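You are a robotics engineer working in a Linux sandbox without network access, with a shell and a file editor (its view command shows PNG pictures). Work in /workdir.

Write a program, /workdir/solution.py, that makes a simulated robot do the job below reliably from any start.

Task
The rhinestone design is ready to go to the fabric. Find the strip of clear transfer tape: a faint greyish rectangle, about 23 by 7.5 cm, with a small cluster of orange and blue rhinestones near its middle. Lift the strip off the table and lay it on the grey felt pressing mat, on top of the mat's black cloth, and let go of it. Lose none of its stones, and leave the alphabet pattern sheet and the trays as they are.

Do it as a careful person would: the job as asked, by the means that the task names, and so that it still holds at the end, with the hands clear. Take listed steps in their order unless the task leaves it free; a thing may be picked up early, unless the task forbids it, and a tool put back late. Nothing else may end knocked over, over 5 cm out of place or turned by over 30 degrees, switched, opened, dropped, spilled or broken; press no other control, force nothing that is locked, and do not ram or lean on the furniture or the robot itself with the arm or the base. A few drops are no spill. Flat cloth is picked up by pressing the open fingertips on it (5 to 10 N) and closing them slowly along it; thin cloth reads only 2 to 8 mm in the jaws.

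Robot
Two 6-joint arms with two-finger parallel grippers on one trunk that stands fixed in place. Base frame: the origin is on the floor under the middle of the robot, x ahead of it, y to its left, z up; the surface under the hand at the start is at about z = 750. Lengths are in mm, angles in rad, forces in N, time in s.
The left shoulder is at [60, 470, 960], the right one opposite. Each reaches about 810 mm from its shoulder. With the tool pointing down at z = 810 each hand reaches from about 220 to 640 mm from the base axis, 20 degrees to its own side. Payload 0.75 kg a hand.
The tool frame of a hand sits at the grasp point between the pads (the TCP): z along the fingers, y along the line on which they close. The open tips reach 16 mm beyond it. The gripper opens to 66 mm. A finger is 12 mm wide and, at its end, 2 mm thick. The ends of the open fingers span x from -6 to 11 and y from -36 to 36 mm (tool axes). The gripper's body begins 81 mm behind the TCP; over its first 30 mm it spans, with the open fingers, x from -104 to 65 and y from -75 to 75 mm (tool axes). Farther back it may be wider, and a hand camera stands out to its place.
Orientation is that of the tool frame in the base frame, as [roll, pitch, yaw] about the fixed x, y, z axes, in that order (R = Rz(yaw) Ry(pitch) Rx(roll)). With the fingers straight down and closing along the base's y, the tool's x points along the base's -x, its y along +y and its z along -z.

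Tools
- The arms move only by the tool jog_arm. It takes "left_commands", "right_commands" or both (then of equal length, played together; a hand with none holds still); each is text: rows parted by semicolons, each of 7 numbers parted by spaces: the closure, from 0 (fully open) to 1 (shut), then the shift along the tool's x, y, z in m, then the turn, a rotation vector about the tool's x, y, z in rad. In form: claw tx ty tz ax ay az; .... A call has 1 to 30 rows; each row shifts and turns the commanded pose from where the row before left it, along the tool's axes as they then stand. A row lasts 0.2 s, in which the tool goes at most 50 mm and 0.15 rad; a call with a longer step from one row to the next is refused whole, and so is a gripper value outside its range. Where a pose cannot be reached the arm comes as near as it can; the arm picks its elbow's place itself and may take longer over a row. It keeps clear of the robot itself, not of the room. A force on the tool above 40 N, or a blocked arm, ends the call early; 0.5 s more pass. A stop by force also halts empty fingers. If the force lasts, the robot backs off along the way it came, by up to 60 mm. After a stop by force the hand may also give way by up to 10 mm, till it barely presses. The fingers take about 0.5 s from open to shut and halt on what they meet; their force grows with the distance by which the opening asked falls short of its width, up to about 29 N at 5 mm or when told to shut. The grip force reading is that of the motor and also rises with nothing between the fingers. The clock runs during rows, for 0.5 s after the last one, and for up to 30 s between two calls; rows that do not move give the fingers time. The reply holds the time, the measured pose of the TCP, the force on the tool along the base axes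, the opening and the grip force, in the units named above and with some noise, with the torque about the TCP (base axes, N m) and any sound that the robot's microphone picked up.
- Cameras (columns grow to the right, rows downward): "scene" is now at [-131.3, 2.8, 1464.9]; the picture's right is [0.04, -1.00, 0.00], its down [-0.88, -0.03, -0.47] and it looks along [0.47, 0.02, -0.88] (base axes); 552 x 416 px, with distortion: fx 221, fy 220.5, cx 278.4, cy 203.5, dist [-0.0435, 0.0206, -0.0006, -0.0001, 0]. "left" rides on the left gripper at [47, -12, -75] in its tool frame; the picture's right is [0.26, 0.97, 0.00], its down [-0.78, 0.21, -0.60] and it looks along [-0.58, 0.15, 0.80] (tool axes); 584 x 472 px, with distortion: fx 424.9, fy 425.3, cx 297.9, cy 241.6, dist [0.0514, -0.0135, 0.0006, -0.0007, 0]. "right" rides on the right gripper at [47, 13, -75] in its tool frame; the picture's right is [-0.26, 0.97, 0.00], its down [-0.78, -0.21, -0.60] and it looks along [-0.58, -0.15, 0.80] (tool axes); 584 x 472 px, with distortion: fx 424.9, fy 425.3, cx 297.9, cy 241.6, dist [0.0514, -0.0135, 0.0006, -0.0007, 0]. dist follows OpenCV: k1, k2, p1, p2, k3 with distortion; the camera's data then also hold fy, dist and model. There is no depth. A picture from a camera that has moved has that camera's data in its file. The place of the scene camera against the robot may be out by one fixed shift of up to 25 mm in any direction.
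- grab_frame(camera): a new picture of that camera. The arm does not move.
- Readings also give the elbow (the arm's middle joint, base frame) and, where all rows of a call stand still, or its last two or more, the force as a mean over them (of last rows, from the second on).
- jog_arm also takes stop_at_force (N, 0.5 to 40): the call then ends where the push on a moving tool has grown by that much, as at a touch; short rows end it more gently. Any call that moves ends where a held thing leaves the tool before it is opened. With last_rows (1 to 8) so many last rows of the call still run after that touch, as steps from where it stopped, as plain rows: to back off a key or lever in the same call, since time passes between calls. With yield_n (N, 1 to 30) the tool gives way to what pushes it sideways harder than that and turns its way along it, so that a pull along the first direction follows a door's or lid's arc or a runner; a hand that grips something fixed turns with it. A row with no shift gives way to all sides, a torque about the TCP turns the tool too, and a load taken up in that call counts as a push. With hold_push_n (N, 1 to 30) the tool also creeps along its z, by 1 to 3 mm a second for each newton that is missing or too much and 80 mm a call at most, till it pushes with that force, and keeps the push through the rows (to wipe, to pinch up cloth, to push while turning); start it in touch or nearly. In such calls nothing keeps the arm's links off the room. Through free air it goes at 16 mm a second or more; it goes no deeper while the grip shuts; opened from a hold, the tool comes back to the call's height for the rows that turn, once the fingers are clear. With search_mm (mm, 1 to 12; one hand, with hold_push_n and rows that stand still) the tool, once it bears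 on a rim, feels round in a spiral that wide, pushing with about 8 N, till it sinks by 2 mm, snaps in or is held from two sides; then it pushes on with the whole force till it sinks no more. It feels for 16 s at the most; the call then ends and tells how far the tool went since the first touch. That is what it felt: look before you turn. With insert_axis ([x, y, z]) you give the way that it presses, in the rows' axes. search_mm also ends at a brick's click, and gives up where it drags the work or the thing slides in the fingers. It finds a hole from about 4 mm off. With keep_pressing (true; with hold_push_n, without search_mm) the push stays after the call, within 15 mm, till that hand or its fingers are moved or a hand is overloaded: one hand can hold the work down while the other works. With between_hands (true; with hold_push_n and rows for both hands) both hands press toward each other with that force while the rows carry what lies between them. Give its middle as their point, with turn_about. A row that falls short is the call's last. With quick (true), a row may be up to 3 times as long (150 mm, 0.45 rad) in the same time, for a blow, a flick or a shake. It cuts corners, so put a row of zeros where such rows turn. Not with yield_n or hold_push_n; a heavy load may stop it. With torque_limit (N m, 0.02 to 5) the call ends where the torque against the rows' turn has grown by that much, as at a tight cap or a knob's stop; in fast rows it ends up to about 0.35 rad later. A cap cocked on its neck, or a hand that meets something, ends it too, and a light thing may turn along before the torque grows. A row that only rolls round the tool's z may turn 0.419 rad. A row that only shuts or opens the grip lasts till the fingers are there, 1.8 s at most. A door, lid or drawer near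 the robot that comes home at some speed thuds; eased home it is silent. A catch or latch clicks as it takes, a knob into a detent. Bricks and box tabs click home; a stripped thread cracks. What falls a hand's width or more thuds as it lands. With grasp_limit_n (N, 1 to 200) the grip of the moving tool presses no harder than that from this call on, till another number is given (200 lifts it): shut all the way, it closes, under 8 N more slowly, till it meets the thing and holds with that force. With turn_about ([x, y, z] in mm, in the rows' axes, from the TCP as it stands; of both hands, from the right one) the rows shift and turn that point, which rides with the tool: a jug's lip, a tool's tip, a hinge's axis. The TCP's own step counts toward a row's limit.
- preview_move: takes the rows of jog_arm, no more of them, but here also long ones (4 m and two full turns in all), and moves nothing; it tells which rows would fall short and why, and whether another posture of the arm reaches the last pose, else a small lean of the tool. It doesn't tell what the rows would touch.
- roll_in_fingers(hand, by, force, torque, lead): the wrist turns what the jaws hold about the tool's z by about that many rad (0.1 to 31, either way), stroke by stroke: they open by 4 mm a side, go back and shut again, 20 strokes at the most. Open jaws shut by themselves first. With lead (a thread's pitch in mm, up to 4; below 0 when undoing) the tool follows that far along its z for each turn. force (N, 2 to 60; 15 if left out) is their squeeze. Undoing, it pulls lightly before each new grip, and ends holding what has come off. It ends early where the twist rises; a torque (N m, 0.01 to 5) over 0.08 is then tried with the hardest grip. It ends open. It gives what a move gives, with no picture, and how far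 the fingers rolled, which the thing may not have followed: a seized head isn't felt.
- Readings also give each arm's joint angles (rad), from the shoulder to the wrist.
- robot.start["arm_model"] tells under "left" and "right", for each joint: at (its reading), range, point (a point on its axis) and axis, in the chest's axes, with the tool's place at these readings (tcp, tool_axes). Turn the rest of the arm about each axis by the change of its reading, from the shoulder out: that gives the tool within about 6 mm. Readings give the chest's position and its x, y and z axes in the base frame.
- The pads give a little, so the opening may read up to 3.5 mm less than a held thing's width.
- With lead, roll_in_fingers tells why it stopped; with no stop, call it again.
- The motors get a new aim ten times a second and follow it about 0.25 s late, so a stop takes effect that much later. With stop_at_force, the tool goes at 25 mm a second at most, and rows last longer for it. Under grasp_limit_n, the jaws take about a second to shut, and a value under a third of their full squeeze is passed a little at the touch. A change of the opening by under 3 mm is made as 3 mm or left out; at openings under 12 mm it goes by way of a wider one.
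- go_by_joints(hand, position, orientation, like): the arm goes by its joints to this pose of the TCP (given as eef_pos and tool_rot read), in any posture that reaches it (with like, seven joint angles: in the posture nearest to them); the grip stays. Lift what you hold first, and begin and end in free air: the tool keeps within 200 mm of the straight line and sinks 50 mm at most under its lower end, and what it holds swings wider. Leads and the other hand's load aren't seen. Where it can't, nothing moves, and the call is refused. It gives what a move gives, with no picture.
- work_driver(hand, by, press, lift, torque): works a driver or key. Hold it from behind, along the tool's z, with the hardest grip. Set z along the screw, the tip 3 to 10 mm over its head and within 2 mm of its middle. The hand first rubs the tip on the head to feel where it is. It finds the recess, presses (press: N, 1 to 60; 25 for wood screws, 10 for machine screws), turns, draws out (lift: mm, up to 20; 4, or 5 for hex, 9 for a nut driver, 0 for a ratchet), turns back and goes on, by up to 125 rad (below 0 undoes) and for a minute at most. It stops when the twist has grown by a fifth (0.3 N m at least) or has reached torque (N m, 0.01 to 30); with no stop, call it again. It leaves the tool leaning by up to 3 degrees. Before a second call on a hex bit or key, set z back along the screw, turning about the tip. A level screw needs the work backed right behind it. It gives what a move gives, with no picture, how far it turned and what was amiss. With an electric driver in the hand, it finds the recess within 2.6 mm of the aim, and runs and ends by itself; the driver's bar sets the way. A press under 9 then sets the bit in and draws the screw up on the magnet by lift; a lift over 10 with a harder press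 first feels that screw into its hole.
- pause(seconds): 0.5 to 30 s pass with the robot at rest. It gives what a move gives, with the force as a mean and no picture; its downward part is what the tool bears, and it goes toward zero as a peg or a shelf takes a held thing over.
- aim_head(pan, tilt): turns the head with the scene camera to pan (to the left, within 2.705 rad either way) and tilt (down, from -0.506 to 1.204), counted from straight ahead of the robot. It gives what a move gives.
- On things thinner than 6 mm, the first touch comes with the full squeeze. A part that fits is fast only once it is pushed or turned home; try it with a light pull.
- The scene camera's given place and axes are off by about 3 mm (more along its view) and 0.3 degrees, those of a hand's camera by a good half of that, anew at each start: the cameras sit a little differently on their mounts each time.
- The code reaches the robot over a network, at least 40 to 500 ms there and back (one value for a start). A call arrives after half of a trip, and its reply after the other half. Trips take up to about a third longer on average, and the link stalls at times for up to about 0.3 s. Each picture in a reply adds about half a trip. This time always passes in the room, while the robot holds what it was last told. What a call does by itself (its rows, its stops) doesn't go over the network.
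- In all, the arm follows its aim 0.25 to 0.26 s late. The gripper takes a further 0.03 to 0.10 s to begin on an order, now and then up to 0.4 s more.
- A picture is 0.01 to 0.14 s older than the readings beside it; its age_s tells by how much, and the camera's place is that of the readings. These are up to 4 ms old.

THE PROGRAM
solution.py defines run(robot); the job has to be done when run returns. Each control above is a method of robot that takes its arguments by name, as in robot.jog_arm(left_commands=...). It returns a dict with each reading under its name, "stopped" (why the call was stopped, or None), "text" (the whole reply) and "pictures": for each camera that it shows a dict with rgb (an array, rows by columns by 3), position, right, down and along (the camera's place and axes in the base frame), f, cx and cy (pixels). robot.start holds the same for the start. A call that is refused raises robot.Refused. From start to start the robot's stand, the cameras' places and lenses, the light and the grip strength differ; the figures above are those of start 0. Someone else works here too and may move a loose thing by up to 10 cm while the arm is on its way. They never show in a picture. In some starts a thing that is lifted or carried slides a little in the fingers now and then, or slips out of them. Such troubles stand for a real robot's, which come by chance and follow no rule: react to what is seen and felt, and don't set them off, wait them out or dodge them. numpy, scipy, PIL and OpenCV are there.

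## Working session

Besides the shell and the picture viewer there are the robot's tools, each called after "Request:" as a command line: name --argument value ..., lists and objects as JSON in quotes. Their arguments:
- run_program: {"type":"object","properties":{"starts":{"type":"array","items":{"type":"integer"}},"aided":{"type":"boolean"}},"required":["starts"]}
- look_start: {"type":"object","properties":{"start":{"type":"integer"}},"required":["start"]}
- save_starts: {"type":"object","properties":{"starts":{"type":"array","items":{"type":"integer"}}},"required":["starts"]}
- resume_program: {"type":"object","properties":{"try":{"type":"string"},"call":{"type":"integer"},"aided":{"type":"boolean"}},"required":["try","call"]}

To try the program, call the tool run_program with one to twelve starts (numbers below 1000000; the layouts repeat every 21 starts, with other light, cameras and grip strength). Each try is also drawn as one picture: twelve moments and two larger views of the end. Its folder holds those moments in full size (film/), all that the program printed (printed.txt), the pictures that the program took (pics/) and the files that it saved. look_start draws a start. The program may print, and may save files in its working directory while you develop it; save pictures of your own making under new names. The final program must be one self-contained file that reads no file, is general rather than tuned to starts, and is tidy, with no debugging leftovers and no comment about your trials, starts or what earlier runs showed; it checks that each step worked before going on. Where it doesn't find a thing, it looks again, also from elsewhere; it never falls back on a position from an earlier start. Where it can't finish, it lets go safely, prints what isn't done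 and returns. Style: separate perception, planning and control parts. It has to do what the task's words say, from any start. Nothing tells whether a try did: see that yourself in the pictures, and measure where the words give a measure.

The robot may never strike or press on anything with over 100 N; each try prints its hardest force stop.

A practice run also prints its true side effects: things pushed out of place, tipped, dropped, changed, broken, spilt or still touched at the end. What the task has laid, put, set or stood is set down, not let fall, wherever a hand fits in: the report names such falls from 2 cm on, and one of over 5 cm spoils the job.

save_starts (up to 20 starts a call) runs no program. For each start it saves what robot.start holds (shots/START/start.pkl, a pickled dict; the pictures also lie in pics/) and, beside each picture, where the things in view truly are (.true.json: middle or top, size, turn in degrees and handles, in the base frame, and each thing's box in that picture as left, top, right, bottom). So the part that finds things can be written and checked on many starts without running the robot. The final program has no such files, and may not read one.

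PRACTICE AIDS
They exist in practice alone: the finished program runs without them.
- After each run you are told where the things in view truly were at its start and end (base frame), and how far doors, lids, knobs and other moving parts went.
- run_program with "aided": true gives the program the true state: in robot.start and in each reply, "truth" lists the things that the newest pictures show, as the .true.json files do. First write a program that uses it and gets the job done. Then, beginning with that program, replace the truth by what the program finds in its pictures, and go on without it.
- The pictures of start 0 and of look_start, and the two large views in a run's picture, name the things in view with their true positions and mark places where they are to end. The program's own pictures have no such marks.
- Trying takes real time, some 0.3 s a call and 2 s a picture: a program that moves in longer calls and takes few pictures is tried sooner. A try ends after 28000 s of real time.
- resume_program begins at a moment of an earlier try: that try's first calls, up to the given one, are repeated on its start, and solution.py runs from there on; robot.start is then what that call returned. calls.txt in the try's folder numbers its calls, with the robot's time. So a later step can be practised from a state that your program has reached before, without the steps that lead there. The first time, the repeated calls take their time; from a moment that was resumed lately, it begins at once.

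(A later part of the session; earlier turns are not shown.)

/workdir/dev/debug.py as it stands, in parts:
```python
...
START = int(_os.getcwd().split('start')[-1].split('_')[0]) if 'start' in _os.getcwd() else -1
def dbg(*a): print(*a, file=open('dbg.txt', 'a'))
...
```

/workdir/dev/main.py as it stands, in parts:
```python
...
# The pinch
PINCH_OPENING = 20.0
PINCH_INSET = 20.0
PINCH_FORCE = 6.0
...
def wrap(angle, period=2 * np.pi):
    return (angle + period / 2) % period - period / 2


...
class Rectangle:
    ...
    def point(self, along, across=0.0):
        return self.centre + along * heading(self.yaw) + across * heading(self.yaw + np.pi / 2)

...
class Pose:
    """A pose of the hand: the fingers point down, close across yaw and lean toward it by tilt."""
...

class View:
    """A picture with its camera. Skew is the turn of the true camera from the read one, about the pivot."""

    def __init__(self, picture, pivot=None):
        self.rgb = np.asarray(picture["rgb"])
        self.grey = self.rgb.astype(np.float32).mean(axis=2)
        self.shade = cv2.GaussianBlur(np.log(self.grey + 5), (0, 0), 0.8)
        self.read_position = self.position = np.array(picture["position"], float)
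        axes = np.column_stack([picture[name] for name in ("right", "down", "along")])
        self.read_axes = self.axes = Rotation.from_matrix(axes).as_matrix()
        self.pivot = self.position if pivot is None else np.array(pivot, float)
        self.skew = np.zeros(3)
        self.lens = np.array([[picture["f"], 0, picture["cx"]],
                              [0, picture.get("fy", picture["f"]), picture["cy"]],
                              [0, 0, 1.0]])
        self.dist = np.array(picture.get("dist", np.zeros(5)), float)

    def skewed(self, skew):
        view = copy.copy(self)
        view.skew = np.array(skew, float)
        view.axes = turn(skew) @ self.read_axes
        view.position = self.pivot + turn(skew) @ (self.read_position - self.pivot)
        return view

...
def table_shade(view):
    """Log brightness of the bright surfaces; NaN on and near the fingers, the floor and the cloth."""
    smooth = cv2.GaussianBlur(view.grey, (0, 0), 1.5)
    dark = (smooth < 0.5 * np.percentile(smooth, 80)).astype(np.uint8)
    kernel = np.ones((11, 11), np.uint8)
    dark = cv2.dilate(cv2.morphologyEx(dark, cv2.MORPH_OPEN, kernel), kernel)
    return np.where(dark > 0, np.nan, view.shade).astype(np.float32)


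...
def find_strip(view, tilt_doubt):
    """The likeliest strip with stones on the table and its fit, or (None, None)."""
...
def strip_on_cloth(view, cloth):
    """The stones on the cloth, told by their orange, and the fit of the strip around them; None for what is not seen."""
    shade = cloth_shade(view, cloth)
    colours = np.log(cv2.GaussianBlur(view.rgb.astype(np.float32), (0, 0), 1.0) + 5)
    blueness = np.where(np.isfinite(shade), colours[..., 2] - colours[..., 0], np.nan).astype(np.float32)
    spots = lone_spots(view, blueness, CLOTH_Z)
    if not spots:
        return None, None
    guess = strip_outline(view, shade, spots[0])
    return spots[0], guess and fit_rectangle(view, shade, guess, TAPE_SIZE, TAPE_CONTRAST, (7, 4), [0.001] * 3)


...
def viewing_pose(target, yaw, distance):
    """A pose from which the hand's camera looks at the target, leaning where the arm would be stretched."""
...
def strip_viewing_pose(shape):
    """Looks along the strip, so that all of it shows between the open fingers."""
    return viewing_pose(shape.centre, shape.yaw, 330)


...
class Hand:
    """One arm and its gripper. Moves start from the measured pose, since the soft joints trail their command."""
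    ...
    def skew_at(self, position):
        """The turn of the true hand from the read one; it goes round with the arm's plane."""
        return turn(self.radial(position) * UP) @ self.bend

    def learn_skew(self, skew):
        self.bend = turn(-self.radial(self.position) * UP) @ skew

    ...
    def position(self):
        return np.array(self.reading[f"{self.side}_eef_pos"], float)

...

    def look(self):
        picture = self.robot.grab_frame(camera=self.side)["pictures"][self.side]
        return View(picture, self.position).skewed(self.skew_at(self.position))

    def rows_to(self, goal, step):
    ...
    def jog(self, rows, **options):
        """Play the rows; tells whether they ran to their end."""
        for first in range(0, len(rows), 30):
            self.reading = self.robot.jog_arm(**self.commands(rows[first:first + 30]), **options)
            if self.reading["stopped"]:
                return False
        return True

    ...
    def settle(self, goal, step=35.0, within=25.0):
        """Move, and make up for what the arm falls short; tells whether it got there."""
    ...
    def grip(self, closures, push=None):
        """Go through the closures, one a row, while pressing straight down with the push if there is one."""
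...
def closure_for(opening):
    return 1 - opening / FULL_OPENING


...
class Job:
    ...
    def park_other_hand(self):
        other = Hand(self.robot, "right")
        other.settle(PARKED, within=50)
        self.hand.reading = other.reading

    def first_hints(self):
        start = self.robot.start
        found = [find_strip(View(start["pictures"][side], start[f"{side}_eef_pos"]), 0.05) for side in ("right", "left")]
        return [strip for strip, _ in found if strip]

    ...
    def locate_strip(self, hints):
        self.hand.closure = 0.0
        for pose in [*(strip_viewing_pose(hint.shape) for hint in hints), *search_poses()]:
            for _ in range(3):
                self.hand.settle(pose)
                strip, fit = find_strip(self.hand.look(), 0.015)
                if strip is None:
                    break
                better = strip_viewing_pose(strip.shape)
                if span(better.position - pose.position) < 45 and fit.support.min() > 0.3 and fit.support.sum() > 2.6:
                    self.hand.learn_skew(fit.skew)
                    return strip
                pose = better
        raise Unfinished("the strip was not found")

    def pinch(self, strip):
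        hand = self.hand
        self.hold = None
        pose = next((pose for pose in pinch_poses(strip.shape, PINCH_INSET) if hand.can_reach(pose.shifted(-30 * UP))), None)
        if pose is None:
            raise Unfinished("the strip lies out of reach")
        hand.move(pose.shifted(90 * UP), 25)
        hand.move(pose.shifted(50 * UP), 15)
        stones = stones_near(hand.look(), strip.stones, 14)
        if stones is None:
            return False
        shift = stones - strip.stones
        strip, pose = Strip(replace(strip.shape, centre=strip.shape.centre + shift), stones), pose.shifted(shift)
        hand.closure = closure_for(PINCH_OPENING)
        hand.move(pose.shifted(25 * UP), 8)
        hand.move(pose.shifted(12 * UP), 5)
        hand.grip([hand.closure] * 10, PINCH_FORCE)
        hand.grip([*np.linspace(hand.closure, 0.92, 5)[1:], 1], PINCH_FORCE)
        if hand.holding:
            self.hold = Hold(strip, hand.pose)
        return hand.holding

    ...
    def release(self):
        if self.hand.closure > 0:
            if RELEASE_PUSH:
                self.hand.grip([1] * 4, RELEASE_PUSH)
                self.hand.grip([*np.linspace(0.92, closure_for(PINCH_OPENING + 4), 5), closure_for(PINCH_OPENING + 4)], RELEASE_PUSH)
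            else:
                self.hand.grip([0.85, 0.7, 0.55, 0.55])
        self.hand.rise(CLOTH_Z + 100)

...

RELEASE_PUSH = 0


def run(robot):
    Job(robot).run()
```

View /workdir/v.png

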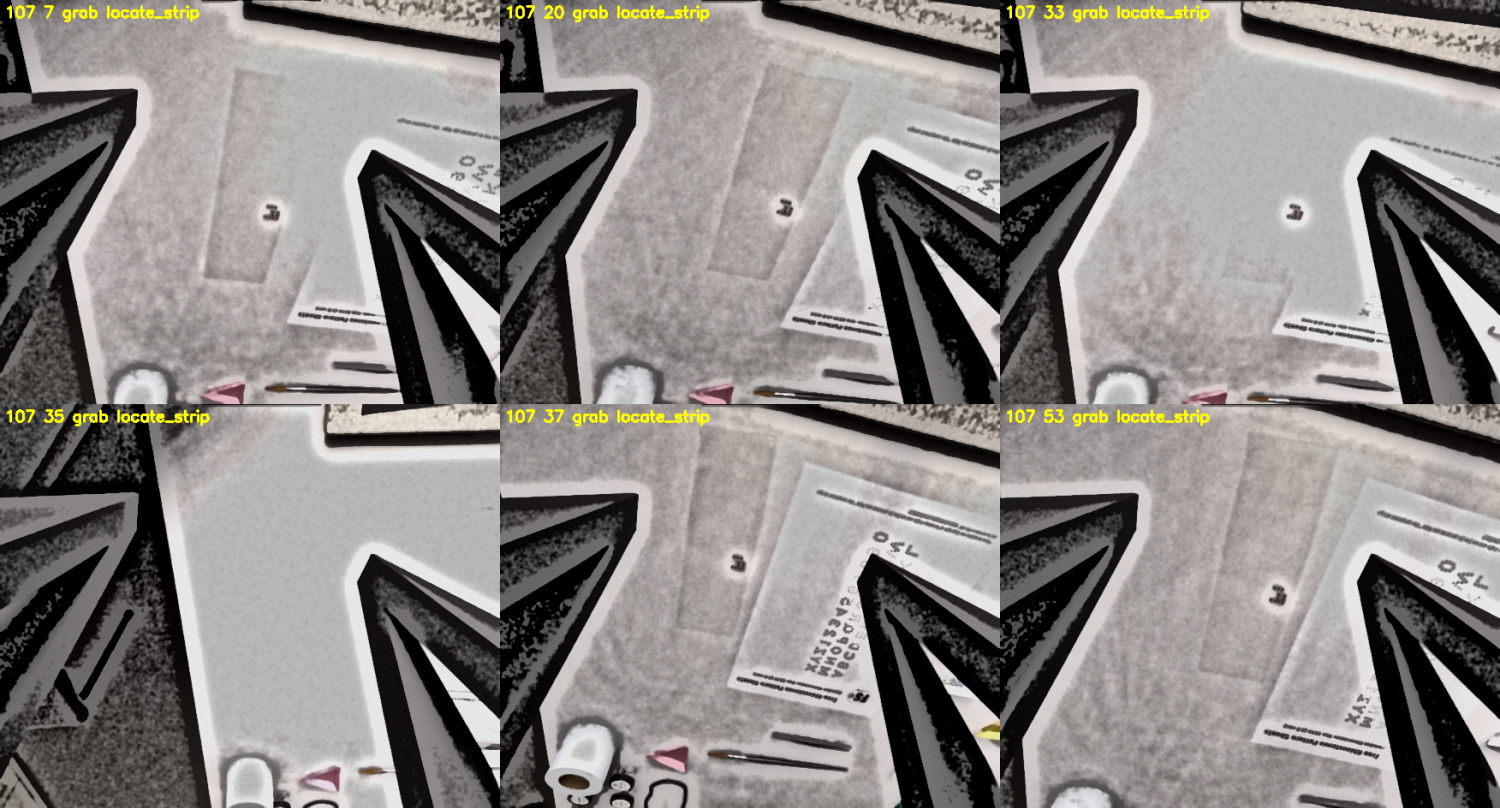

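```bash
cd /workdir; cat > dev/t10.py <<'EOF'
import pickle,glob,numpy as np
np.set_printoptions(precision=0,suppress=True,linewidth=200)
def stats(rgb):
    g=rgb.mean(2); lin=((rgb/255.)**2.2).mean()
    return 'mean %3.0f lin %.3f p90 %s sat %.2f/%.2f'%(g.mean(),lin,np.percentile(rgb.reshape(-1,3),90,axis=0),(rgb.max(2)>=250).mean(),(rgb.min(2)>=245).mean())
for tag,rep,last in pickle.load(open('runs/011_start107/log.pkl','rb')):
    if 'left' in rep['pictures']: print(tag,np.array(last['left_eef_pos']),stats(rep['pictures']['left']['rgb']))
for d in sorted(glob.glob('runs/01[01]_*')):
    L=[x for x in pickle.load(open(d+'/log.pkl','rb')) if 'left' in x[1]['pictures']]
    print(d[-3:],' | '.join(stats(x[1]['pictures']['left']['rgb']) for x in L[1:3]))
s=[]
for k in range(40):
    st=pickle.load(open(f'shots/{k}/start.pkl','rb'))
    s.append([round(st['pictures'][c]['rgb'].mean()) for c in('left','right')])
print(sorted(x[0] for x in s)); print(sorted(x[1] for x in s))
EOF
python3 dev/t10.py
```

```text
5 grab locate_cloth [ 424.  407. 1001.] mean 117 lin 0.326 p90 [255. 255. 255.] sat 0.24/0.19
7 grab locate_strip [323.  43. 941.] mean 174 lin 0.570 p90 [255. 255. 254.] sat 0.31/0.20
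11 grab pinch [388.  17. 816.] mean 180 lin 0.577 p90 [255. 254. 252.] sat 0.24/0.17
20 grab locate_strip [323.  34. 939.] mean 163 lin 0.500 p90 [253. 245. 242.] sat 0.14/0.08
24 grab pinch [391.  30. 816.] mean 182 lin 0.588 p90 [255. 254. 253.] sat 0.26/0.17
33 grab locate_strip [325.  49. 940.] mean 179 lin 0.603 p90 [255. 255. 255.] sat 0.42/0.34
35 grab locate_strip [267.  17. 997.] mean 151 lin 0.486 p90 [255. 255. 255.] sat 0.42/0.40
37 grab locate_strip [373.  85. 998.] mean 167 lin 0.514 p90 [253. 244. 244.] sat 0.13/0.09
41 grab pinch [437.  35. 820.] mean 198 lin 0.698 p90 [255. 255. 255.] sat 0.54/0.45
45 grab locate_strip [372.  46. 940.] mean 187 lin 0.641 p90 [255. 255. 255.] sat 0.40/0.27
47 grab locate_strip [352.  39. 945.] mean 184 lin 0.626 p90 [255. 255. 255.] sat 0.41/0.28
49 grab locate_strip [266.  17. 994.] mean 152 lin 0.485 p90 [255. 255. 255.] sat 0.44/0.41
51 grab locate_strip [ 373.   87. 1005.] mean 176 lin 0.585 p90 [255. 255. 255.] sat 0.32/0.23
53 grab locate_strip [370.  35. 946.] mean 175 lin 0.553 p90 [253. 245. 243.] sat 0.15/0.09
57 grab pinch [403.  41. 821.] mean 178 lin 0.564 p90 [255. 250. 248.] sat 0.19/0.11
rt0 mean 148 lin 0.403 p90 [215. 202. 217.] sat 0.00/0.00 | mean 167 lin 0.489 p90 [229. 216. 231.] sat 0.00/0.00
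rt1 mean 154 lin 0.428 p90 [203. 213. 239.] sat 0.01/0.00 | mean 167 lin 0.481 p90 [204. 215. 243.] sat 0.03/0.00
rt2 mean 113 lin 0.218 p90 [162. 160. 164.] sat 0.00/0.00 | mean 120 lin 0.232 p90 [157. 156. 160.] sat 0.00/0.00
rt3 mean 128 lin 0.286 p90 [179. 179. 192.] sat 0.00/0.00 | mean 122 lin 0.242 p90 [161. 162. 174.] sat 0.00/0.00
100 mean 125 lin 0.268 p90 [171. 172. 187.] sat 0.00/0.00 | mean 139 lin 0.316 p90 [176. 178. 193.] sat 0.00/0.00
101 mean 176 lin 0.578 p90 [252. 251. 255.] sat 0.30/0.21 | mean 171 lin 0.514 p90 [235. 234. 244.] sat 0.02/0.00
102 mean 126 lin 0.279 p90 [176. 177. 193.] sat 0.00/0.00 | mean 129 lin 0.275 p90 [168. 169. 185.] sat 0.00/0.00
103 mean 110 lin 0.206 p90 [160. 154. 158.] sat 0.00/0.00 | mean 120 lin 0.235 p90 [161. 155. 157.] sat 0.00/0.00
104 mean 130 lin 0.293 p90 [169. 181. 204.] sat 0.00/0.00 | mean 135 lin 0.306 p90 [167. 179. 201.] sat 0.00/0.00
105 mean 139 lin 0.348 p90 [202. 197. 206.] sat 0.00/0.00 | mean 145 lin 0.357 p90 [201. 196. 205.] sat 0.00/0.00
106 mean 130 lin 0.294 p90 [189. 182. 180.] sat 0.00/0.00 | mean 155 lin 0.407 p90 [214. 206. 202.] sat 0.00/0.00
107 mean 174 lin 0.570 p90 [255. 255. 254.] sat 0.31/0.20 | mean 180 lin 0.577 p90 [255. 254. 252.] sat 0.24/0.17
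108 mean 148 lin 0.407 p90 [212. 216. 228.] sat 0.00/0.00 | mean 170 lin 0.502 p90 [224. 229. 240.] sat 0.00/0.00
109 mean 107 lin 0.237 p90 [197. 188. 198.] sat 0.00/0.00 | mean 133 lin 0.316 p90 [194. 185. 195.] sat 0.00/0.00
110 mean 116 lin 0.230 p90 [158. 165. 180.] sat 0.00/0.00 | mean 134 lin 0.299 p90 [173. 181. 197.] sat 0.00/0.00
111 mean 116 lin 0.320 p90 [236. 232. 239.] sat 0.01/0.00 | mean 163 lin 0.517 p90 [251. 248. 254.] sat 0.17/0.14
[92, 99, 101, 102, 104, 105, 107, 110, 111, 113, 113, 113, 114, 115, 117, 117, 120, 120, 120, 121, 121, 122, 122, 123, 124, 125, 125, 127, 130, 130, 130, 133, 135, 137, 138, 141, 141, 148, 150, 157]
[85, 97, 107, 108, 109, 111, 111, 112, 113, 116, 117, 119, 119, 120, 120, 123, 125, 125, 125, 126, 126, 127, 128, 130, 132, 132, 133, 136, 138, 139, 141, 143, 144, 145, 145, 146, 147, 158, 162, 180]
```

```bash
cd /workdir; cat > dev/e7.py <<'EOF'
def _run(robot):
    j=Job(robot); hints=j.first_hints(); j.park_other_hand(); h=j.hand
    def st(tag):
        rgb=h.look().rgb
        print(tag,'mean %3.0f sat %.2f p10 %.0f'%(rgb.mean(),(rgb.min(2)>=245).mean(),np.percentile(rgb,10)),end='; ')
    sh=hints[0].shape
    h.settle(strip_viewing_pose(sh))
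    for i in range(6): st('a')
    print()
    for i in range(8): robot.pause(seconds=0.7); st('p')
    print()
    for name,p in [('near',viewing_pose(sh.centre,sh.yaw,240)),('nearer',viewing_pose(sh.point(-40),sh.yaw,200)),('yaw+',viewing_pose(sh.centre,sh.yaw+0.6,300)),('yaw++',viewing_pose(sh.centre,sh.yaw+1.2,300)),('yaw-',viewing_pose(sh.centre,sh.yaw-0.6,300))]:
        h.settle(p)
        for i in range(4): st(name)
        print()
EOF
cat dev/main.py dev/debug.py dev/e7.py > solution.py
```

```text
(no output)
```

Request:
run_program --starts '[107]' --aided true

```text
start 107: the program ran to its end; ended at 49 s after 51 calls; force stops 0; side effects: none; picture: runs/012_start107/film.png
truly, at the start (base frame, mm): transfer tape middle [445.0, -38.0, 750.0], its own corners [[547.0, -96.0, 750.0], [392.0, 68.0, 750.0], [342.0, 21.0, 750.0], [497.0, -143.0, 750.0]], 100% lying open; pressing mat top [336.0, 230.0, 762.0], turned -135.0 degrees; black patch middle [334.0, 228.0, 762.0], its own corners [[350.0, 379.0, 762.0], [189.0, 187.0, 762.0], [319.0, 78.0, 762.0], [480.0, 270.0, 762.0]], 100% lying open; pressing mat middle [336.0, 230.0, 756.0], turned -135.0 degrees; tray of orange stones middle [537.0, 481.0, 755.0], turned 135.0 degrees; pattern sheet middle [601.0, 64.0, 750.0], its own corners [[779.0, 25.0, 750.0], [578.0, 244.0, 750.0], [423.0, 102.0, 750.0], [624.0, -117.0, 750.0]], 100% lying open; tray of green stones middle [643.0, 375.0, 755.0], turned 135.0 degrees; tray of purple stones middle [749.0, 269.0, 755.0], turned 135.0 degrees; tray of blue stones middle [749.0, 156.0, 755.0], turned 135.0 degrees
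truly, at the end (base frame, mm): transfer tape middle [445.0, -38.0, 750.0], its own corners [[547.0, -96.0, 750.0], [392.0, 68.0, 750.0], [342.0, 21.0, 750.0], [497.0, -143.0, 750.0]], 100% lying open; pressing mat top [336.0, 230.0, 762.0], turned -135.0 degrees; black patch middle [334.0, 228.0, 762.0], its own corners [[350.0, 379.0, 762.0], [189.0, 187.0, 762.0], [319.0, 78.0, 762.0], [480.0, 270.0, 762.0]], 100% lying open; pressing mat middle [336.0, 230.0, 756.0], turned -135.0 degrees; pattern sheet middle [601.0, 64.0, 750.0], its own corners [[779.0, 25.0, 750.0], [578.0, 244.0, 750.0], [423.0, 102.0, 750.0], [624.0, -117.0, 750.0]], 100% lying open; roll of transfer tape middle [615.0, -354.0, 784.0], turned 135.0 degrees; tray of blue stones middle [749.0, 156.0, 755.0], turned 135.0 degrees; tray of green stones middle [643.0, 375.0, 755.0], turned 135.0 degrees; pot lid middle [658.0, -420.0, 772.0], turned 135.0 degrees; tray of purple stones middle [749.0, 269.0, 755.0], turned 135.0 degrees; tweezer leg middle [778.0, -74.0, 754.0], turned to -0.0 degrees (shut 0.0, open 4.0); red stone pot middle [658.0, -420.0, 761.0], turned 135.0 degrees; tweezers middle [786.0, -72.0, 754.0], turned 135.0 degrees; tray of orange stones middle [537.0, 481.0, 755.0], turned 135.0 degrees
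truly, parts that move: tweezer leg turns from 0 (shut) to 4 (open) degrees: -0 at the start, -0 to -0 on the way, -0 at the end
a mean 175 sat 0.27 p10 37; a mean 175 sat 0.28 p10 37; a mean 178 sat 0.37 p10 39; a mean 173 sat 0.21 p10 36; a mean 168 sat 0.15 p10 35; a mean 173 sat 0.22 p10 36; 
p mean 177 sat 0.35 p10 38; p mean 173 sat 0.23 p10 37; p mean 165 sat 0.12 p10 34; p mean 172 sat 0.20 p10 36; p mean 168 sat 0.15 p10 35; p mean 177 sat 0.33 p10 38; p mean 160 sat 0.09 p10 32; p mean 172 sat 0.20 p10 36; 
near mean 190 sat 0.20 p10 43; near mean 187 sat 0.16 p10 42; near mean 195 sat 0.29 p10 45; near mean 175 sat 0.05 p10 38; 
nearer mean 189 sat 0.25 p10 48; nearer mean 193 sat 0.38 p10 50; nearer mean 179 sat 0.12 p10 44; nearer mean 190 sat 0.27 p10 48; 
yaw+ mean 192 sat 0.35 p10 56; yaw+ mean 197 sat 0.50 p10 59; yaw+ mean 181 sat 0.17 p10 50; yaw+ mean 180 sat 0.15 p10 50; 
yaw++ mean 176 sat 0.12 p10 39; yaw++ mean 198 sat 0.46 p10 48; yaw++ mean 181 sat 0.15 p10 41; yaw++ mean 162 sat 0.06 p10 35; 
yaw- mean 173 sat 0.20 p10 47; yaw- mean 166 sat 0.10 p10 44; yaw- mean 172 sat 0.19 p10 47; yaw- mean 164 sat 0.09 p10 43;
```

```bash
cd /workdir; cat > dev/t11.py <<'EOF'
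import pickle,glob,numpy as np
np.set_printoptions(precision=2,suppress=True,linewidth=200)
out=[]
for k in range(40):
    st=pickle.load(open(f'shots/{k}/start.pkl','rb')); row=[k]
    for c in('left','right'):
        g=st['pictures'][c]['rgb'].min(2); b=g[g>0.6*np.percentile(g,95)]
        row+= [int(np.percentile(b,75)),round(float((b>=248).mean()),2)]
    out.append(row)
print(sorted(out,key=lambda r:-max(r[1],r[3]))[:12]); print(np.corrcoef([r[1] for r in out],[r[3] for r in out])[0,1])
exec(open('dev/main.py').read())
log=pickle.load(open('runs/012_start107/log.pkl','rb'))
L=[x for x in log if 'left' in x[1]['pictures']]
sk=np.radians([-2,3.5,4.7])
for tag,rep,last in L[:22]:
    r=[]
    for mode in('mean','min'):
        v=View(rep['pictures']['left'],last['left_eef_pos']).skewed(sk)
        if mode=='min': v.grey=v.rgb.min(2).astype(np.float32); v.shade=cv2.GaussianBlur(np.log(v.grey+5),(0,0),0.8)
        s,f=find_strip(v,0.01); r.append(f and f.support)
    print(tag,'sat %.2f'%(v.rgb.min(2)>=245).mean(),*r)
EOF
python3 dev/t11.py
```

```text
[[36, 250, 0.33, 179, 0.0], [16, 203, 0.0, 237, 0.13], [34, 233, 0.01, 197, 0.0], [33, 232, 0.01, 190, 0.0], [3, 226, 0.01, 164, 0.0], [6, 224, 0.01, 169, 0.0], [26, 205, 0.0, 223, 0.01], [10, 221, 0.01, 211, 0.0], [7, 204, 0.0, 219, 0.0], [4, 217, 0.01, 186, 0.0], [18, 214, 0.0, 202, 0.0], [32, 214, 0.0, 209, 0.0]]
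0.4074129834469087
3 grab  sat 0.27 [0.31 0.   1.   1.  ] [0.38 0.   1.   1.  ]
4 grab  sat 0.28 [0.31 0.   1.   1.  ] [0.38 0.   1.   1.  ]
5 grab  sat 0.37 [0.   0.   0.38 1.  ] [0.25 0.   0.69 1.  ]
6 grab  sat 0.21 [0.38 0.   1.   1.  ] [0.38 0.5  1.   1.  ]
7 grab  sat 0.15 [0.38 0.5  1.   1.  ] [0.73 0.75 1.   1.  ]
8 grab  sat 0.22 [0.38 0.   1.   1.  ] [0.38 0.5  1.   1.  ]
10 grab  sat 0.35 [0.12 0.   0.5  1.  ] [0.24 0.75 0.82 1.  ]
12 grab  sat 0.23 [0.38 0.   1.   1.  ] [0.38 0.5  1.   1.  ]
14 grab  sat 0.12 [0.73 0.75 1.   1.  ] [0.93 0.75 1.   1.  ]
16 grab  sat 0.20 [0.38 0.   1.   1.  ] [0.38 0.5  1.   1.  ]
18 grab  sat 0.15 [0.4 0.5 1.  1. ] [0.73 0.75 1.   1.  ]
20 grab  sat 0.33 [0.   0.   0.69 1.  ] [0.31 0.   1.   1.  ]
22 grab  sat 0.09 [0.94 0.75 1.   1.  ] [1. 1. 1. 1.]
24 grab  sat 0.20 [0.38 0.   1.   1.  ] [0.38 0.5  1.   1.  ]
26 grab  sat 0.20 [0.4  0.75 1.   1.  ] [0.6  0.75 1.   1.  ]
27 grab  sat 0.16 [0.6  0.75 1.   1.  ] [0.93 1.   1.   1.  ]
28 grab  sat 0.29 [0.38 0.5  1.   1.  ] [0.4 0.5 1.  1. ]
29 grab  sat 0.05 [0.93 1.   1.   1.  ] [0.93 1.   1.   1.  ]
31 grab  sat 0.25 [0.62 0.   1.   0.5 ] [0.6 0.5 1.  0.5]
32 grab  sat 0.38 [0.56 0.   0.88 0.75] [0.56 0.   1.   0.75]
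33 grab  sat 0.12 [0.67 0.75 1.   0.75] [0.67 1.   1.   0.75]
34 grab  sat 0.27 [0.62 0.   1.   0.75] [0.67 0.5  1.   0.75]
```

```bash
cd /workdir; python3 - <<'EOF'
src=open('dev/main.py').read()
def rep(a,b):
    global src
    assert src.count(a)==1,(a,src.count(a))
    src=src.replace(a,b)
rep("PINCH_OPENING = 20.0\nPINCH_INSET = 20.0","PINCH_OPENING = 28.0\nPINCH_INSET = 16.0")
rep('''    """Log brightness of the bright surfaces; NaN on and near the fingers, the floor and the cloth."""''',
    '''    """Log brightness of the bright surfaces in the colour that washes out last; NaN on and near dark ones."""''')
rep('''    return np.where(dark > 0, np.nan, view.shade).astype(np.float32)''',
    '''    return np.where(dark > 0, np.nan, log_brightness(view.rgb.min(axis=2))).astype(np.float32)''')
rep('''        self.shade = cv2.GaussianBlur(np.log(self.grey + 5), (0, 0), 0.8)
''','''        self.shade = log_brightness(self.grey)
        self.washed_out = float((self.rgb.min(axis=2) >= 245).mean())
''')
rep('''class View:
''','''def log_brightness(image):
    return cv2.GaussianBlur(np.log(image.astype(np.float32) + 5), (0, 0), 0.8)


class View:
''')
rep('''    colours = np.log(cv2.GaussianBlur(view.rgb.astype(np.float32), (0, 0), 1.0) + 5)
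''','''    colours = log_brightness(view.rgb)
''')
rep('''    def look(self):
        picture = self.robot.grab_frame(camera=self.side)["pictures"][self.side]
        return View(picture, self.position).skewed(self.skew_at(self.position))
''','''    def look(self, tries=1):
        """A picture; since the exposure wavers, the best of several where the table is washed out."""
        views = []
        for _ in range(tries):
            views.append(View(self.robot.grab_frame(camera=self.side)["pictures"][self.side], self.position))
            if views[-1].washed_out < 0.04:
                break
        return min(views, key=lambda view: view.washed_out).skewed(self.skew_at(self.position))
''')
rep('''find_strip(self.hand.look(), 0.015)''','''find_strip(self.hand.look(tries=10), 0.004)''')
rep('''fit.support.min() > 0.3 and fit.support.sum() > 2.6:
                    self.hand.learn_skew(fit.skew)
''','''fit.support.sum() > 2.2:
''')
rep('''        if self.hand.closure > 0:
            if RELEASE_PUSH:
                self.hand.grip([1] * 4, RELEASE_PUSH)
                self.hand.grip([*np.linspace(0.92, closure_for(PINCH_OPENING + 4), 5), closure_for(PINCH_OPENING + 4)], RELEASE_PUSH)
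            else:
                self.hand.grip([0.85, 0.7, 0.55, 0.55])
''','''        if self.hand.holding:
            self.hand.grip([0.85, 0.7, 0.55, 0.55])
''')
rep("RELEASE_PUSH = 0\n\n\n","")
rep("np.linspace(hand.closure, 0.92, 5)","np.linspace(hand.closure, 0.92, 6)")
open('dev/main.py','w').write(src)
EOF
cat > dev/inject.py <<'EOF'
_mode = START % 100
_state = {'done': False, 'n': 0}
def _drop(h):
    _state['done'] = True; dbg('   INJECT drop at', h.position)
    h.jog([[0.85, 0, 0, 0, 0, 0, 0]] * 4 + [[1, 0, 0, 0, 0, 0, 0]])
_move = Hand.move
def _inj_move(self, goal, step=35.0):
    if self.holding and not _state['done']:
        _state['n'] += 1; n = _state['n']; f = _sys._getframe(1); who = []
        while f: who.append(f.f_code.co_name); f = f.f_back
        def part(k):
            p = self.pose; _move(self, Pose(p.position + k * (goal.position - p.position), p.yaw + k * wrap(goal.yaw - p.yaw), goal.tilt), step); _drop(self)
        if 'lift' in who and goal.position[2] > 900:
            if _mode == 0: _drop(self); return False
            if _mode == 1: part(0.5); return False
        if 'lay' in who:
            _state['lay'] = k = _state.get('lay', 0) + 1
            if _mode == 2: _drop(self); return False
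            if _mode == 3: part(0.35); return False
            if _mode == 4: part(0.7); return False
            if _mode >= 5 and 'settle' not in who:
                _state['d'] = k = _state.get('d', 0) + 1
                if k == {5: 1, 6: 3, 7: 4, 8: 5}[_mode]: _drop(self); return False
    return _move(self, goal, step)
Hand.move = _inj_move
_loc = Job.locate_strip
def _one_look(self, hints):
    if _state['done']:
        self.hand.closure = 0
        self.hand.settle(strip_viewing_pose(hints[0].shape)); self.hand.look(6)
        self.hand.settle(viewing_pose(hints[0].shape.point(-120), hints[0].shape.yaw, 400)); self.hand.look(6)
        raise StopIteration
    return _loc(self, hints)
Job.locate_strip = _one_look
_r2 = _run
def _run(robot):
    try: _r2(robot)
    except StopIteration: pass
EOF
cat dev/main.py dev/debug.py dev/inject.py > solution.py; python3 -c "exec(open('solution.py').read())"
```

```text
(no output)
```

Request:
run_program --starts '[200,201,202,203,204,205,206,207]' --aided true

```text
start 200: the program ran to its end; ended at 53 s after 27 calls; force stops 0; side effects: none; picture: runs/013_start200/film.png
truly, at the start (base frame, mm): transfer tape middle [445.0, -38.0, 750.0], its own corners [[547.0, -96.0, 750.0], [392.0, 68.0, 750.0], [342.0, 21.0, 750.0], [497.0, -143.0, 750.0]], 100% lying open; pressing mat top [336.0, 230.0, 762.0], turned -135.0 degrees; black patch middle [334.0, 228.0, 762.0], its own corners [[350.0, 379.0, 762.0], [189.0, 187.0, 762.0], [319.0, 78.0, 762.0], [480.0, 270.0, 762.0]], 100% lying open; pressing mat middle [336.0, 230.0, 756.0], turned -135.0 degrees; tray of orange stones middle [537.0, 481.0, 755.0], turned 135.0 degrees; tray of green stones middle [643.0, 375.0, 755.0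], turned 135.0 degrees; pattern sheet middle [601.0, 64.0, 750.0], its own corners [[779.0, 25.0, 750.0], [578.0, 244.0, 750.0], [423.0, 102.0, 750.0], [624.0, -117.0, 750.0]], 100% lying open; tray of purple stones middle [749.0, 269.0, 755.0], turned 135.0 degrees; tray of blue stones middle [749.0, 156.0, 755.0], turned 135.0 degrees; roll of transfer tape middle [615.0, -354.0, 784.0], turned 135.0 degrees
truly, at the end (base frame, mm): transfer tape middle [452.0, -27.0, 753.0], its own corners [[560.0, -73.0, 750.0], [387.0, 64.0, 751.0], [348.0, 24.0, 751.0], [516.0, -125.0, 750.0]], 99% lying open; pressing mat top [336.0, 230.0, 762.0], turned -135.0 degrees; black patch middle [334.0, 228.0, 762.0], its own corners [[350.0, 379.0, 762.0], [189.0, 187.0, 762.0], [319.0, 78.0, 762.0], [480.0, 270.0, 762.0]], 100% lying open; pressing mat middle [336.0, 230.0, 756.0], turned -135.0 degrees; roll of transfer tape middle [615.0, -354.0, 784.0], turned 135.0 degrees; pot lid middle [658.0, -420.0, 772.0], turned 135.0 degrees; red stone pot middle [658.0, -420.0, 761.0], turned 135.0 degrees
truly, parts that move: tweezer leg turns from 0 (shut) to 4 (open) degrees: -0 at the start, -0 to -0 on the way, -0 at the end

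start 201: the program ran to its end; ended at 47 s after 28 calls; force stops 0; side effects: none; picture: runs/013_start201/film.png
truly, at the start (base frame, mm): transfer tape middle [515.0, -38.0, 750.0], its own corners [[617.0, -96.0, 750.0], [463.0, 68.0, 750.0], [413.0, 21.0, 750.0], [568.0, -143.0, 750.0]], 100% lying open; pressing mat top [407.0, 230.0, 762.0], turned -135.0 degrees; black patch middle [405.0, 228.0, 762.0], its own corners [[420.0, 379.0, 762.0], [260.0, 187.0, 762.0], [390.0, 78.0, 762.0], [551.0, 270.0, 762.0]], 100% lying open; pressing mat middle [407.0, 230.0, 756.0], turned -135.0 degrees; pattern sheet middle [672.0, 64.0, 750.0], its own corners [[849.0, 25.0, 750.0], [649.0, 244.0, 750.0], [494.0, 102.0, 750.0], [694.0, -117.0, 750.0]], 100% lying open; tray of orange stones middle [608.0, 481.0, 755.0], turned 135.0 degrees; roll of transfer tape middle [686.0, -354.0, 784.0], turned 135.0 degrees; tray of green stones middle [714.0, 375.0, 755.0], turned 135.0 degrees
truly, at the end (base frame, mm): transfer tape middle [507.0, -43.0, 754.0], its own corners [[600.0, -115.0, 750.0], [465.0, 63.0, 752.0], [422.0, 31.0, 754.0], [544.0, -154.0, 750.0]], 98% lying open; pressing mat top [407.0, 230.0, 762.0], turned -135.0 degrees; black patch middle [405.0, 228.0, 762.0], its own corners [[420.0, 379.0, 762.0], [260.0, 187.0, 762.0], [390.0, 78.0, 762.0], [551.0, 270.0, 762.0]], 100% lying open; pressing mat middle [407.0, 230.0, 756.0], turned -135.0 degrees; roll of transfer tape middle [686.0, -354.0, 784.0], turned 135.0 degrees
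truly, parts that move: tweezer leg turns from 0 (shut) to 4 (open) degrees: -0 at the start, -0 to -0 on the way, -0 at the end

start 202: the program ran to its end; ended at 62 s after 29 calls; force stops 0; side effects: none; picture: runs/013_start202/film.png
truly, at the start (base frame, mm): transfer tape middle [480.0, -73.0, 750.0], its own corners [[582.0, -132.0, 750.0], [427.0, 33.0, 750.0], [378.0, -14.0, 750.0], [532.0, -179.0, 750.0]], 100% lying open; pressing mat top [371.0, 194.0, 762.0], turned -135.0 degrees; black patch middle [370.0, 193.0, 762.0], its own corners [[385.0, 343.0, 762.0], [224.0, 152.0, 762.0], [355.0, 43.0, 762.0], [515.0, 234.0, 762.0]], 100% lying open; pressing mat middle [371.0, 194.0, 756.0], turned -135.0 degrees; tray of orange stones middle [572.0, 446.0, 755.0], turned 135.0 degrees; pattern sheet middle [636.0, 28.0, 750.0], its own corners [[814.0, -11.0, 750.0], [614.0, 209.0, 750.0], [459.0, 67.0, 750.0], [659.0, -152.0, 750.0]], 100% lying open; tray of green stones middle [678.0, 340.0, 755.0], turned 135.0 degrees
truly, at the end (base frame, mm): transfer tape middle [455.0, -48.0, 754.0], its own corners [[552.0, -115.0, 750.0], [406.0, 54.0, 751.0], [366.0, 24.0, 751.0], [498.0, -157.0, 750.0]], 97% lying open; pressing mat top [371.0, 194.0, 762.0], turned -135.0 degrees; black patch middle [370.0, 193.0, 762.0], its own corners [[385.0, 343.0, 762.0], [224.0, 152.0, 762.0], [355.0, 43.0, 762.0], [515.0, 234.0, 762.0]], 100% lying open; pressing mat middle [371.0, 194.0, 756.0], turned -135.0 degrees; roll of transfer tape middle [651.0, -389.0, 784.0], turned 135.0 degrees
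truly, parts that move: tweezer leg turns from 0 (shut) to 4 (open) degrees: -0 at the start, -0 to -0 on the way, -0 at the end

start 203: the program ran to its end; ended at 53 s after 30 calls; force stops 0; side effects: none; picture: runs/013_start203/film.png
truly, at the start (base frame, mm): transfer tape middle [445.0, -38.0, 750.0], its own corners [[547.0, -96.0, 750.0], [392.0, 68.0, 750.0], [342.0, 21.0, 750.0], [497.0, -143.0, 750.0]], 100% lying open; pressing mat top [336.0, 230.0, 762.0], turned -135.0 degrees; tray of orange stones middle [537.0, 481.0, 755.0], turned 135.0 degrees; black patch middle [334.0, 228.0, 762.0], its own corners [[350.0, 379.0, 762.0], [189.0, 187.0, 762.0], [319.0, 78.0, 762.0], [480.0, 270.0, 762.0]], 100% lying open; pressing mat middle [336.0, 230.0, 756.0], turned -135.0 degrees; tray of green stones middle [643.0, 375.0, 755.0], turned 135.0 degrees; tray of purple stones middle [749.0, 269.0, 755.0], turned 135.0 degrees; pattern sheet middle [601.0, 64.0, 750.0], its own corners [[779.0, 25.0, 750.0], [578.0, 244.0, 750.0], [423.0, 102.0, 750.0], [624.0, -117.0, 750.0]], 100% lying open; tray of blue stones middle [749.0, 156.0, 755.0], turned 135.0 degrees
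truly, at the end (base frame, mm): transfer tape middle [350.0, 5.0, 757.0], its own corners [[384.0, -107.0, 750.0], [374.0, 117.0, 763.0], [322.0, 112.0, 766.0], [316.0, -107.0, 750.0]], 97% lying open; pressing mat top [336.0, 230.0, 762.0], turned -135.0 degrees; black patch middle [334.0, 228.0, 762.0], its own corners [[350.0, 379.0, 762.0], [189.0, 187.0, 762.0], [319.0, 78.0, 762.0], [480.0, 270.0, 762.0]], 100% lying open; pressing mat middle [336.0, 230.0, 756.0], turned -135.0 degrees; roll of transfer tape middle [615.0, -354.0, 784.0], turned 135.0 degrees; pot lid middle [658.0, -420.0, 772.0], turned 135.0 degrees; red stone pot middle [658.0, -420.0, 761.0], turned 135.0 degrees
truly, parts that move: tweezer leg turns from 0 (shut) to 4 (open) degrees: -0 at the start, -0 to -0 on the way, -0 at the end

start 204: the program ran to its end; ended at 66 s after 42 calls; force stops 0; side effects: none; picture: runs/013_start204/film.png
truly, at the start (base frame, mm): transfer tape middle [515.0, -38.0, 750.0], its own corners [[617.0, -96.0, 750.0], [463.0, 68.0, 750.0], [413.0, 21.0, 750.0], [568.0, -143.0, 750.0]], 100% lying open; pressing mat top [407.0, 230.0, 762.0], turned -135.0 degrees; black patch middle [405.0, 228.0, 762.0], its own corners [[420.0, 379.0, 762.0], [260.0, 187.0, 762.0], [390.0, 78.0, 762.0], [551.0, 270.0, 762.0]], 100% lying open; pressing mat middle [407.0, 230.0, 756.0], turned -135.0 degrees; tray of orange stones middle [608.0, 481.0, 755.0], turned 135.0 degrees; tray of green stones middle [714.0, 375.0, 755.0], turned 135.0 degrees; pattern sheet middle [672.0, 64.0, 750.0], its own corners [[849.0, 25.0, 750.0], [649.0, 244.0, 750.0], [494.0, 102.0, 750.0], [694.0, -117.0, 750.0]], 100% lying open
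truly, at the end (base frame, mm): transfer tape middle [343.0, 55.0, 759.0], its own corners [[327.0, -60.0, 750.0], [410.0, 147.0, 765.0], [368.0, 167.0, 767.0], [265.0, -31.0, 750.0]], 97% lying open; pressing mat top [407.0, 230.0, 762.0], turned -135.0 degrees; black patch middle [405.0, 228.0, 762.0], its own corners [[420.0, 379.0, 762.0], [260.0, 187.0, 762.0], [390.0, 78.0, 762.0], [551.0, 270.0, 762.0]], 100% lying open; pressing mat middle [407.0, 230.0, 756.0], turned -135.0 degrees; roll of transfer tape middle [686.0, -354.0, 784.0], turned 135.0 degrees
truly, parts that move: tweezer leg turns from 0 (shut) to 4 (open) degrees: -0 at the start, -0 to -0 on the way, -0 at the end

start 205: the program ran to its end; ended at 54 s after 29 calls; force stops 0; side effects: none; picture: runs/013_start205/film.png
truly, at the start (base frame, mm): transfer tape middle [480.0, -73.0, 750.0], its own corners [[582.0, -132.0, 750.0], [427.0, 33.0, 750.0], [378.0, -14.0, 750.0], [532.0, -179.0, 750.0]], 100% lying open; pressing mat top [371.0, 194.0, 762.0], turned -135.0 degrees; black patch middle [370.0, 193.0, 762.0], its own corners [[385.0, 343.0, 762.0], [224.0, 152.0, 762.0], [355.0, 43.0, 762.0], [515.0, 234.0, 762.0]], 100% lying open; pressing mat middle [371.0, 194.0, 756.0], turned -135.0 degrees; pattern sheet middle [636.0, 28.0, 750.0], its own corners [[814.0, -11.0, 750.0], [614.0, 209.0, 750.0], [459.0, 67.0, 750.0], [659.0, -152.0, 750.0]], 100% lying open; tray of orange stones middle [572.0, 446.0, 755.0], turned 135.0 degrees; tray of green stones middle [678.0, 340.0, 755.0], turned 135.0 degrees
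truly, at the end (base frame, mm): transfer tape middle [255.0, 56.0, 759.0], its own corners [[201.0, -47.0, 750.0], [348.0, 120.0, 766.0], [318.0, 150.0, 766.0], [153.0, 2.0, 747.0]], 96% lying open; pressing mat top [371.0, 194.0, 762.0], turned -135.0 degrees; black patch middle [370.0, 193.0, 762.0], its own corners [[385.0, 343.0, 762.0], [224.0, 152.0, 762.0], [355.0, 43.0, 762.0], [515.0, 234.0, 762.0]], 100% lying open; pressing mat middle [371.0, 194.0, 756.0], turned -135.0 degrees; roll of transfer tape middle [651.0, -389.0, 784.0], turned 135.0 degrees
truly, parts that move: tweezer leg turns from 0 (shut) to 4 (open) degrees: -0 at the start, -0 to -0 on the way, -0 at the end

start 206: the program crashed; ended at 86 s after 53 calls; force stops 0; side effects: none; picture: runs/013_start206/film.png
truly, at the start (base frame, mm): transfer tape middle [445.0, -38.0, 750.0], its own corners [[547.0, -96.0, 750.0], [392.0, 68.0, 750.0], [342.0, 21.0, 750.0], [497.0, -143.0, 750.0]], 100% lying open; pressing mat top [336.0, 230.0, 762.0], turned -135.0 degrees; tray of orange stones middle [537.0, 481.0, 755.0], turned 135.0 degrees; tray of green stones middle [643.0, 375.0, 755.0], turned 135.0 degrees; black patch middle [334.0, 228.0, 762.0], its own corners [[350.0, 379.0, 762.0], [189.0, 187.0, 762.0], [319.0, 78.0, 762.0], [480.0, 270.0, 762.0]], 100% lying open; pressing mat middle [336.0, 230.0, 756.0], turned -135.0 degrees; pattern sheet middle [601.0, 64.0, 750.0], its own corners [[779.0, 25.0, 750.0], [578.0, 244.0, 750.0], [423.0, 102.0, 750.0], [624.0, -117.0, 750.0]], 100% lying open; tray of purple stones middle [749.0, 269.0, 755.0], turned 135.0 degrees; tray of blue stones middle [749.0, 156.0, 755.0], turned 135.0 degrees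; roll of transfer tape middle [615.0, -354.0, 784.0], turned 135.0 degrees
truly, at the end (base frame, mm): transfer tape middle [464.0, 8.0, 751.0], its own corners [[563.0, -56.0, 750.0], [417.0, 116.0, 750.0], [367.0, 74.0, 750.0], [511.0, -100.0, 750.0]], 100% lying open; pressing mat top [336.0, 230.0, 762.0], turned -135.0 degrees; rhinestone middle [482.0, 17.0, 751.0], turned 14.0 degrees; rhinestone middle [485.0, 19.0, 751.0], turned -29.0 degrees; black patch middle [334.0, 228.0, 762.0], its own corners [[350.0, 379.0, 762.0], [189.0, 187.0, 762.0], [319.0, 78.0, 762.0], [480.0, 270.0, 762.0]], 100% lying open; pressing mat middle [336.0, 230.0, 756.0], turned -135.0 degrees; pattern sheet middle [604.0, 65.0, 750.0], its own corners [[781.0, 23.0, 750.0], [585.0, 245.0, 750.0], [427.0, 106.0, 750.0], [624.0, -116.0, 750.0]], 100% lying open; roll of transfer tape middle [615.0, -354.0, 784.0], turned 135.0 degrees; tray of blue stones middle [749.0, 156.0, 755.0], turned 135.0 degrees; tray of green stones middle [643.0, 375.0, 755.0], turned 135.0 degrees; pot lid middle [658.0, -420.0, 772.0], turned 135.0 degrees; tweezer leg middle [778.0, -74.0, 754.0], turned to -0.0 degrees (shut 0.0, open 4.0); tweezers middle [786.0, -72.0, 754.0], turned 135.0 degrees; red stone pot middle [658.0, -420.0, 761.0], turned 135.0 degrees
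truly, parts that move: tweezer leg turns from 0 (shut) to 4 (open) degrees: -0 at the start, -0 to -0 on the way, -0 at the end
Traceback (most recent call last):
  File "solution.py", line 774, in run
    try: _run(spy)
         ~~~~^^^^^
  File "solution.py", line 812, in _run
    try: _r2(robot)
         ~~~^^^^^^^
  File "solution.py", line 728, in run
    Job(robot).run()
    ~~~~~~~~~~~~~~^^
  File "solution.py", line 627, in run
    raise Unfinished("the strip does not lie on the cloth")
<run_path>.Unfinished: the strip does not lie on the cloth

start 207: the program ran to its end; ended at 45 s after 28 calls; force stops 0; side effects: none; picture: runs/013_start207/film.png
truly, at the start (base frame, mm): transfer tape middle [480.0, -73.0, 750.0], its own corners [[582.0, -132.0, 750.0], [427.0, 33.0, 750.0], [378.0, -14.0, 750.0], [532.0, -179.0, 750.0]], 100% lying open; pressing mat top [371.0, 194.0, 762.0], turned -135.0 degrees; black patch middle [370.0, 193.0, 762.0], its own corners [[385.0, 343.0, 762.0], [224.0, 152.0, 762.0], [355.0, 43.0, 762.0], [515.0, 234.0, 762.0]], 100% lying open; pressing mat middle [371.0, 194.0, 756.0], turned -135.0 degrees; tray of orange stones middle [572.0, 446.0, 755.0], turned 135.0 degrees; tray of green stones middle [678.0, 340.0, 755.0], turned 135.0 degrees; pattern sheet middle [636.0, 28.0, 750.0], its own corners [[814.0, -11.0, 750.0], [614.0, 209.0, 750.0], [459.0, 67.0, 750.0], [659.0, -152.0, 750.0]], 100% lying open
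truly, at the end (base frame, mm): transfer tape middle [336.0, 150.0, 767.0], its own corners [[289.0, 42.0, 761.0], [423.0, 220.0, 763.0], [390.0, 250.0, 764.0], [237.0, 86.0, 761.0]], 97% lying open; pressing mat top [371.0, 194.0, 762.0], turned -135.0 degrees; tray of orange stones middle [572.0, 446.0, 755.0], turned 135.0 degrees; black patch middle [370.0, 193.0, 762.0], its own corners [[385.0, 343.0, 762.0], [224.0, 152.0, 762.0], [355.0, 43.0, 762.0], [515.0, 234.0, 762.0]], 100% lying open; pressing mat middle [371.0, 194.0, 756.0], turned -135.0 degrees; tray of green stones middle [678.0, 340.0, 755.0], turned 135.0 degrees; roll of transfer tape middle [651.0, -389.0, 784.0], turned 135.0 degrees; tray of purple stones middle [784.0, 234.0, 755.0], turned 135.0 degrees
truly, parts that move: tweezer leg turns from 0 (shut) to 4 (open) degrees: -0 at the start, -0 to -0 on the way, -0 at the end
```

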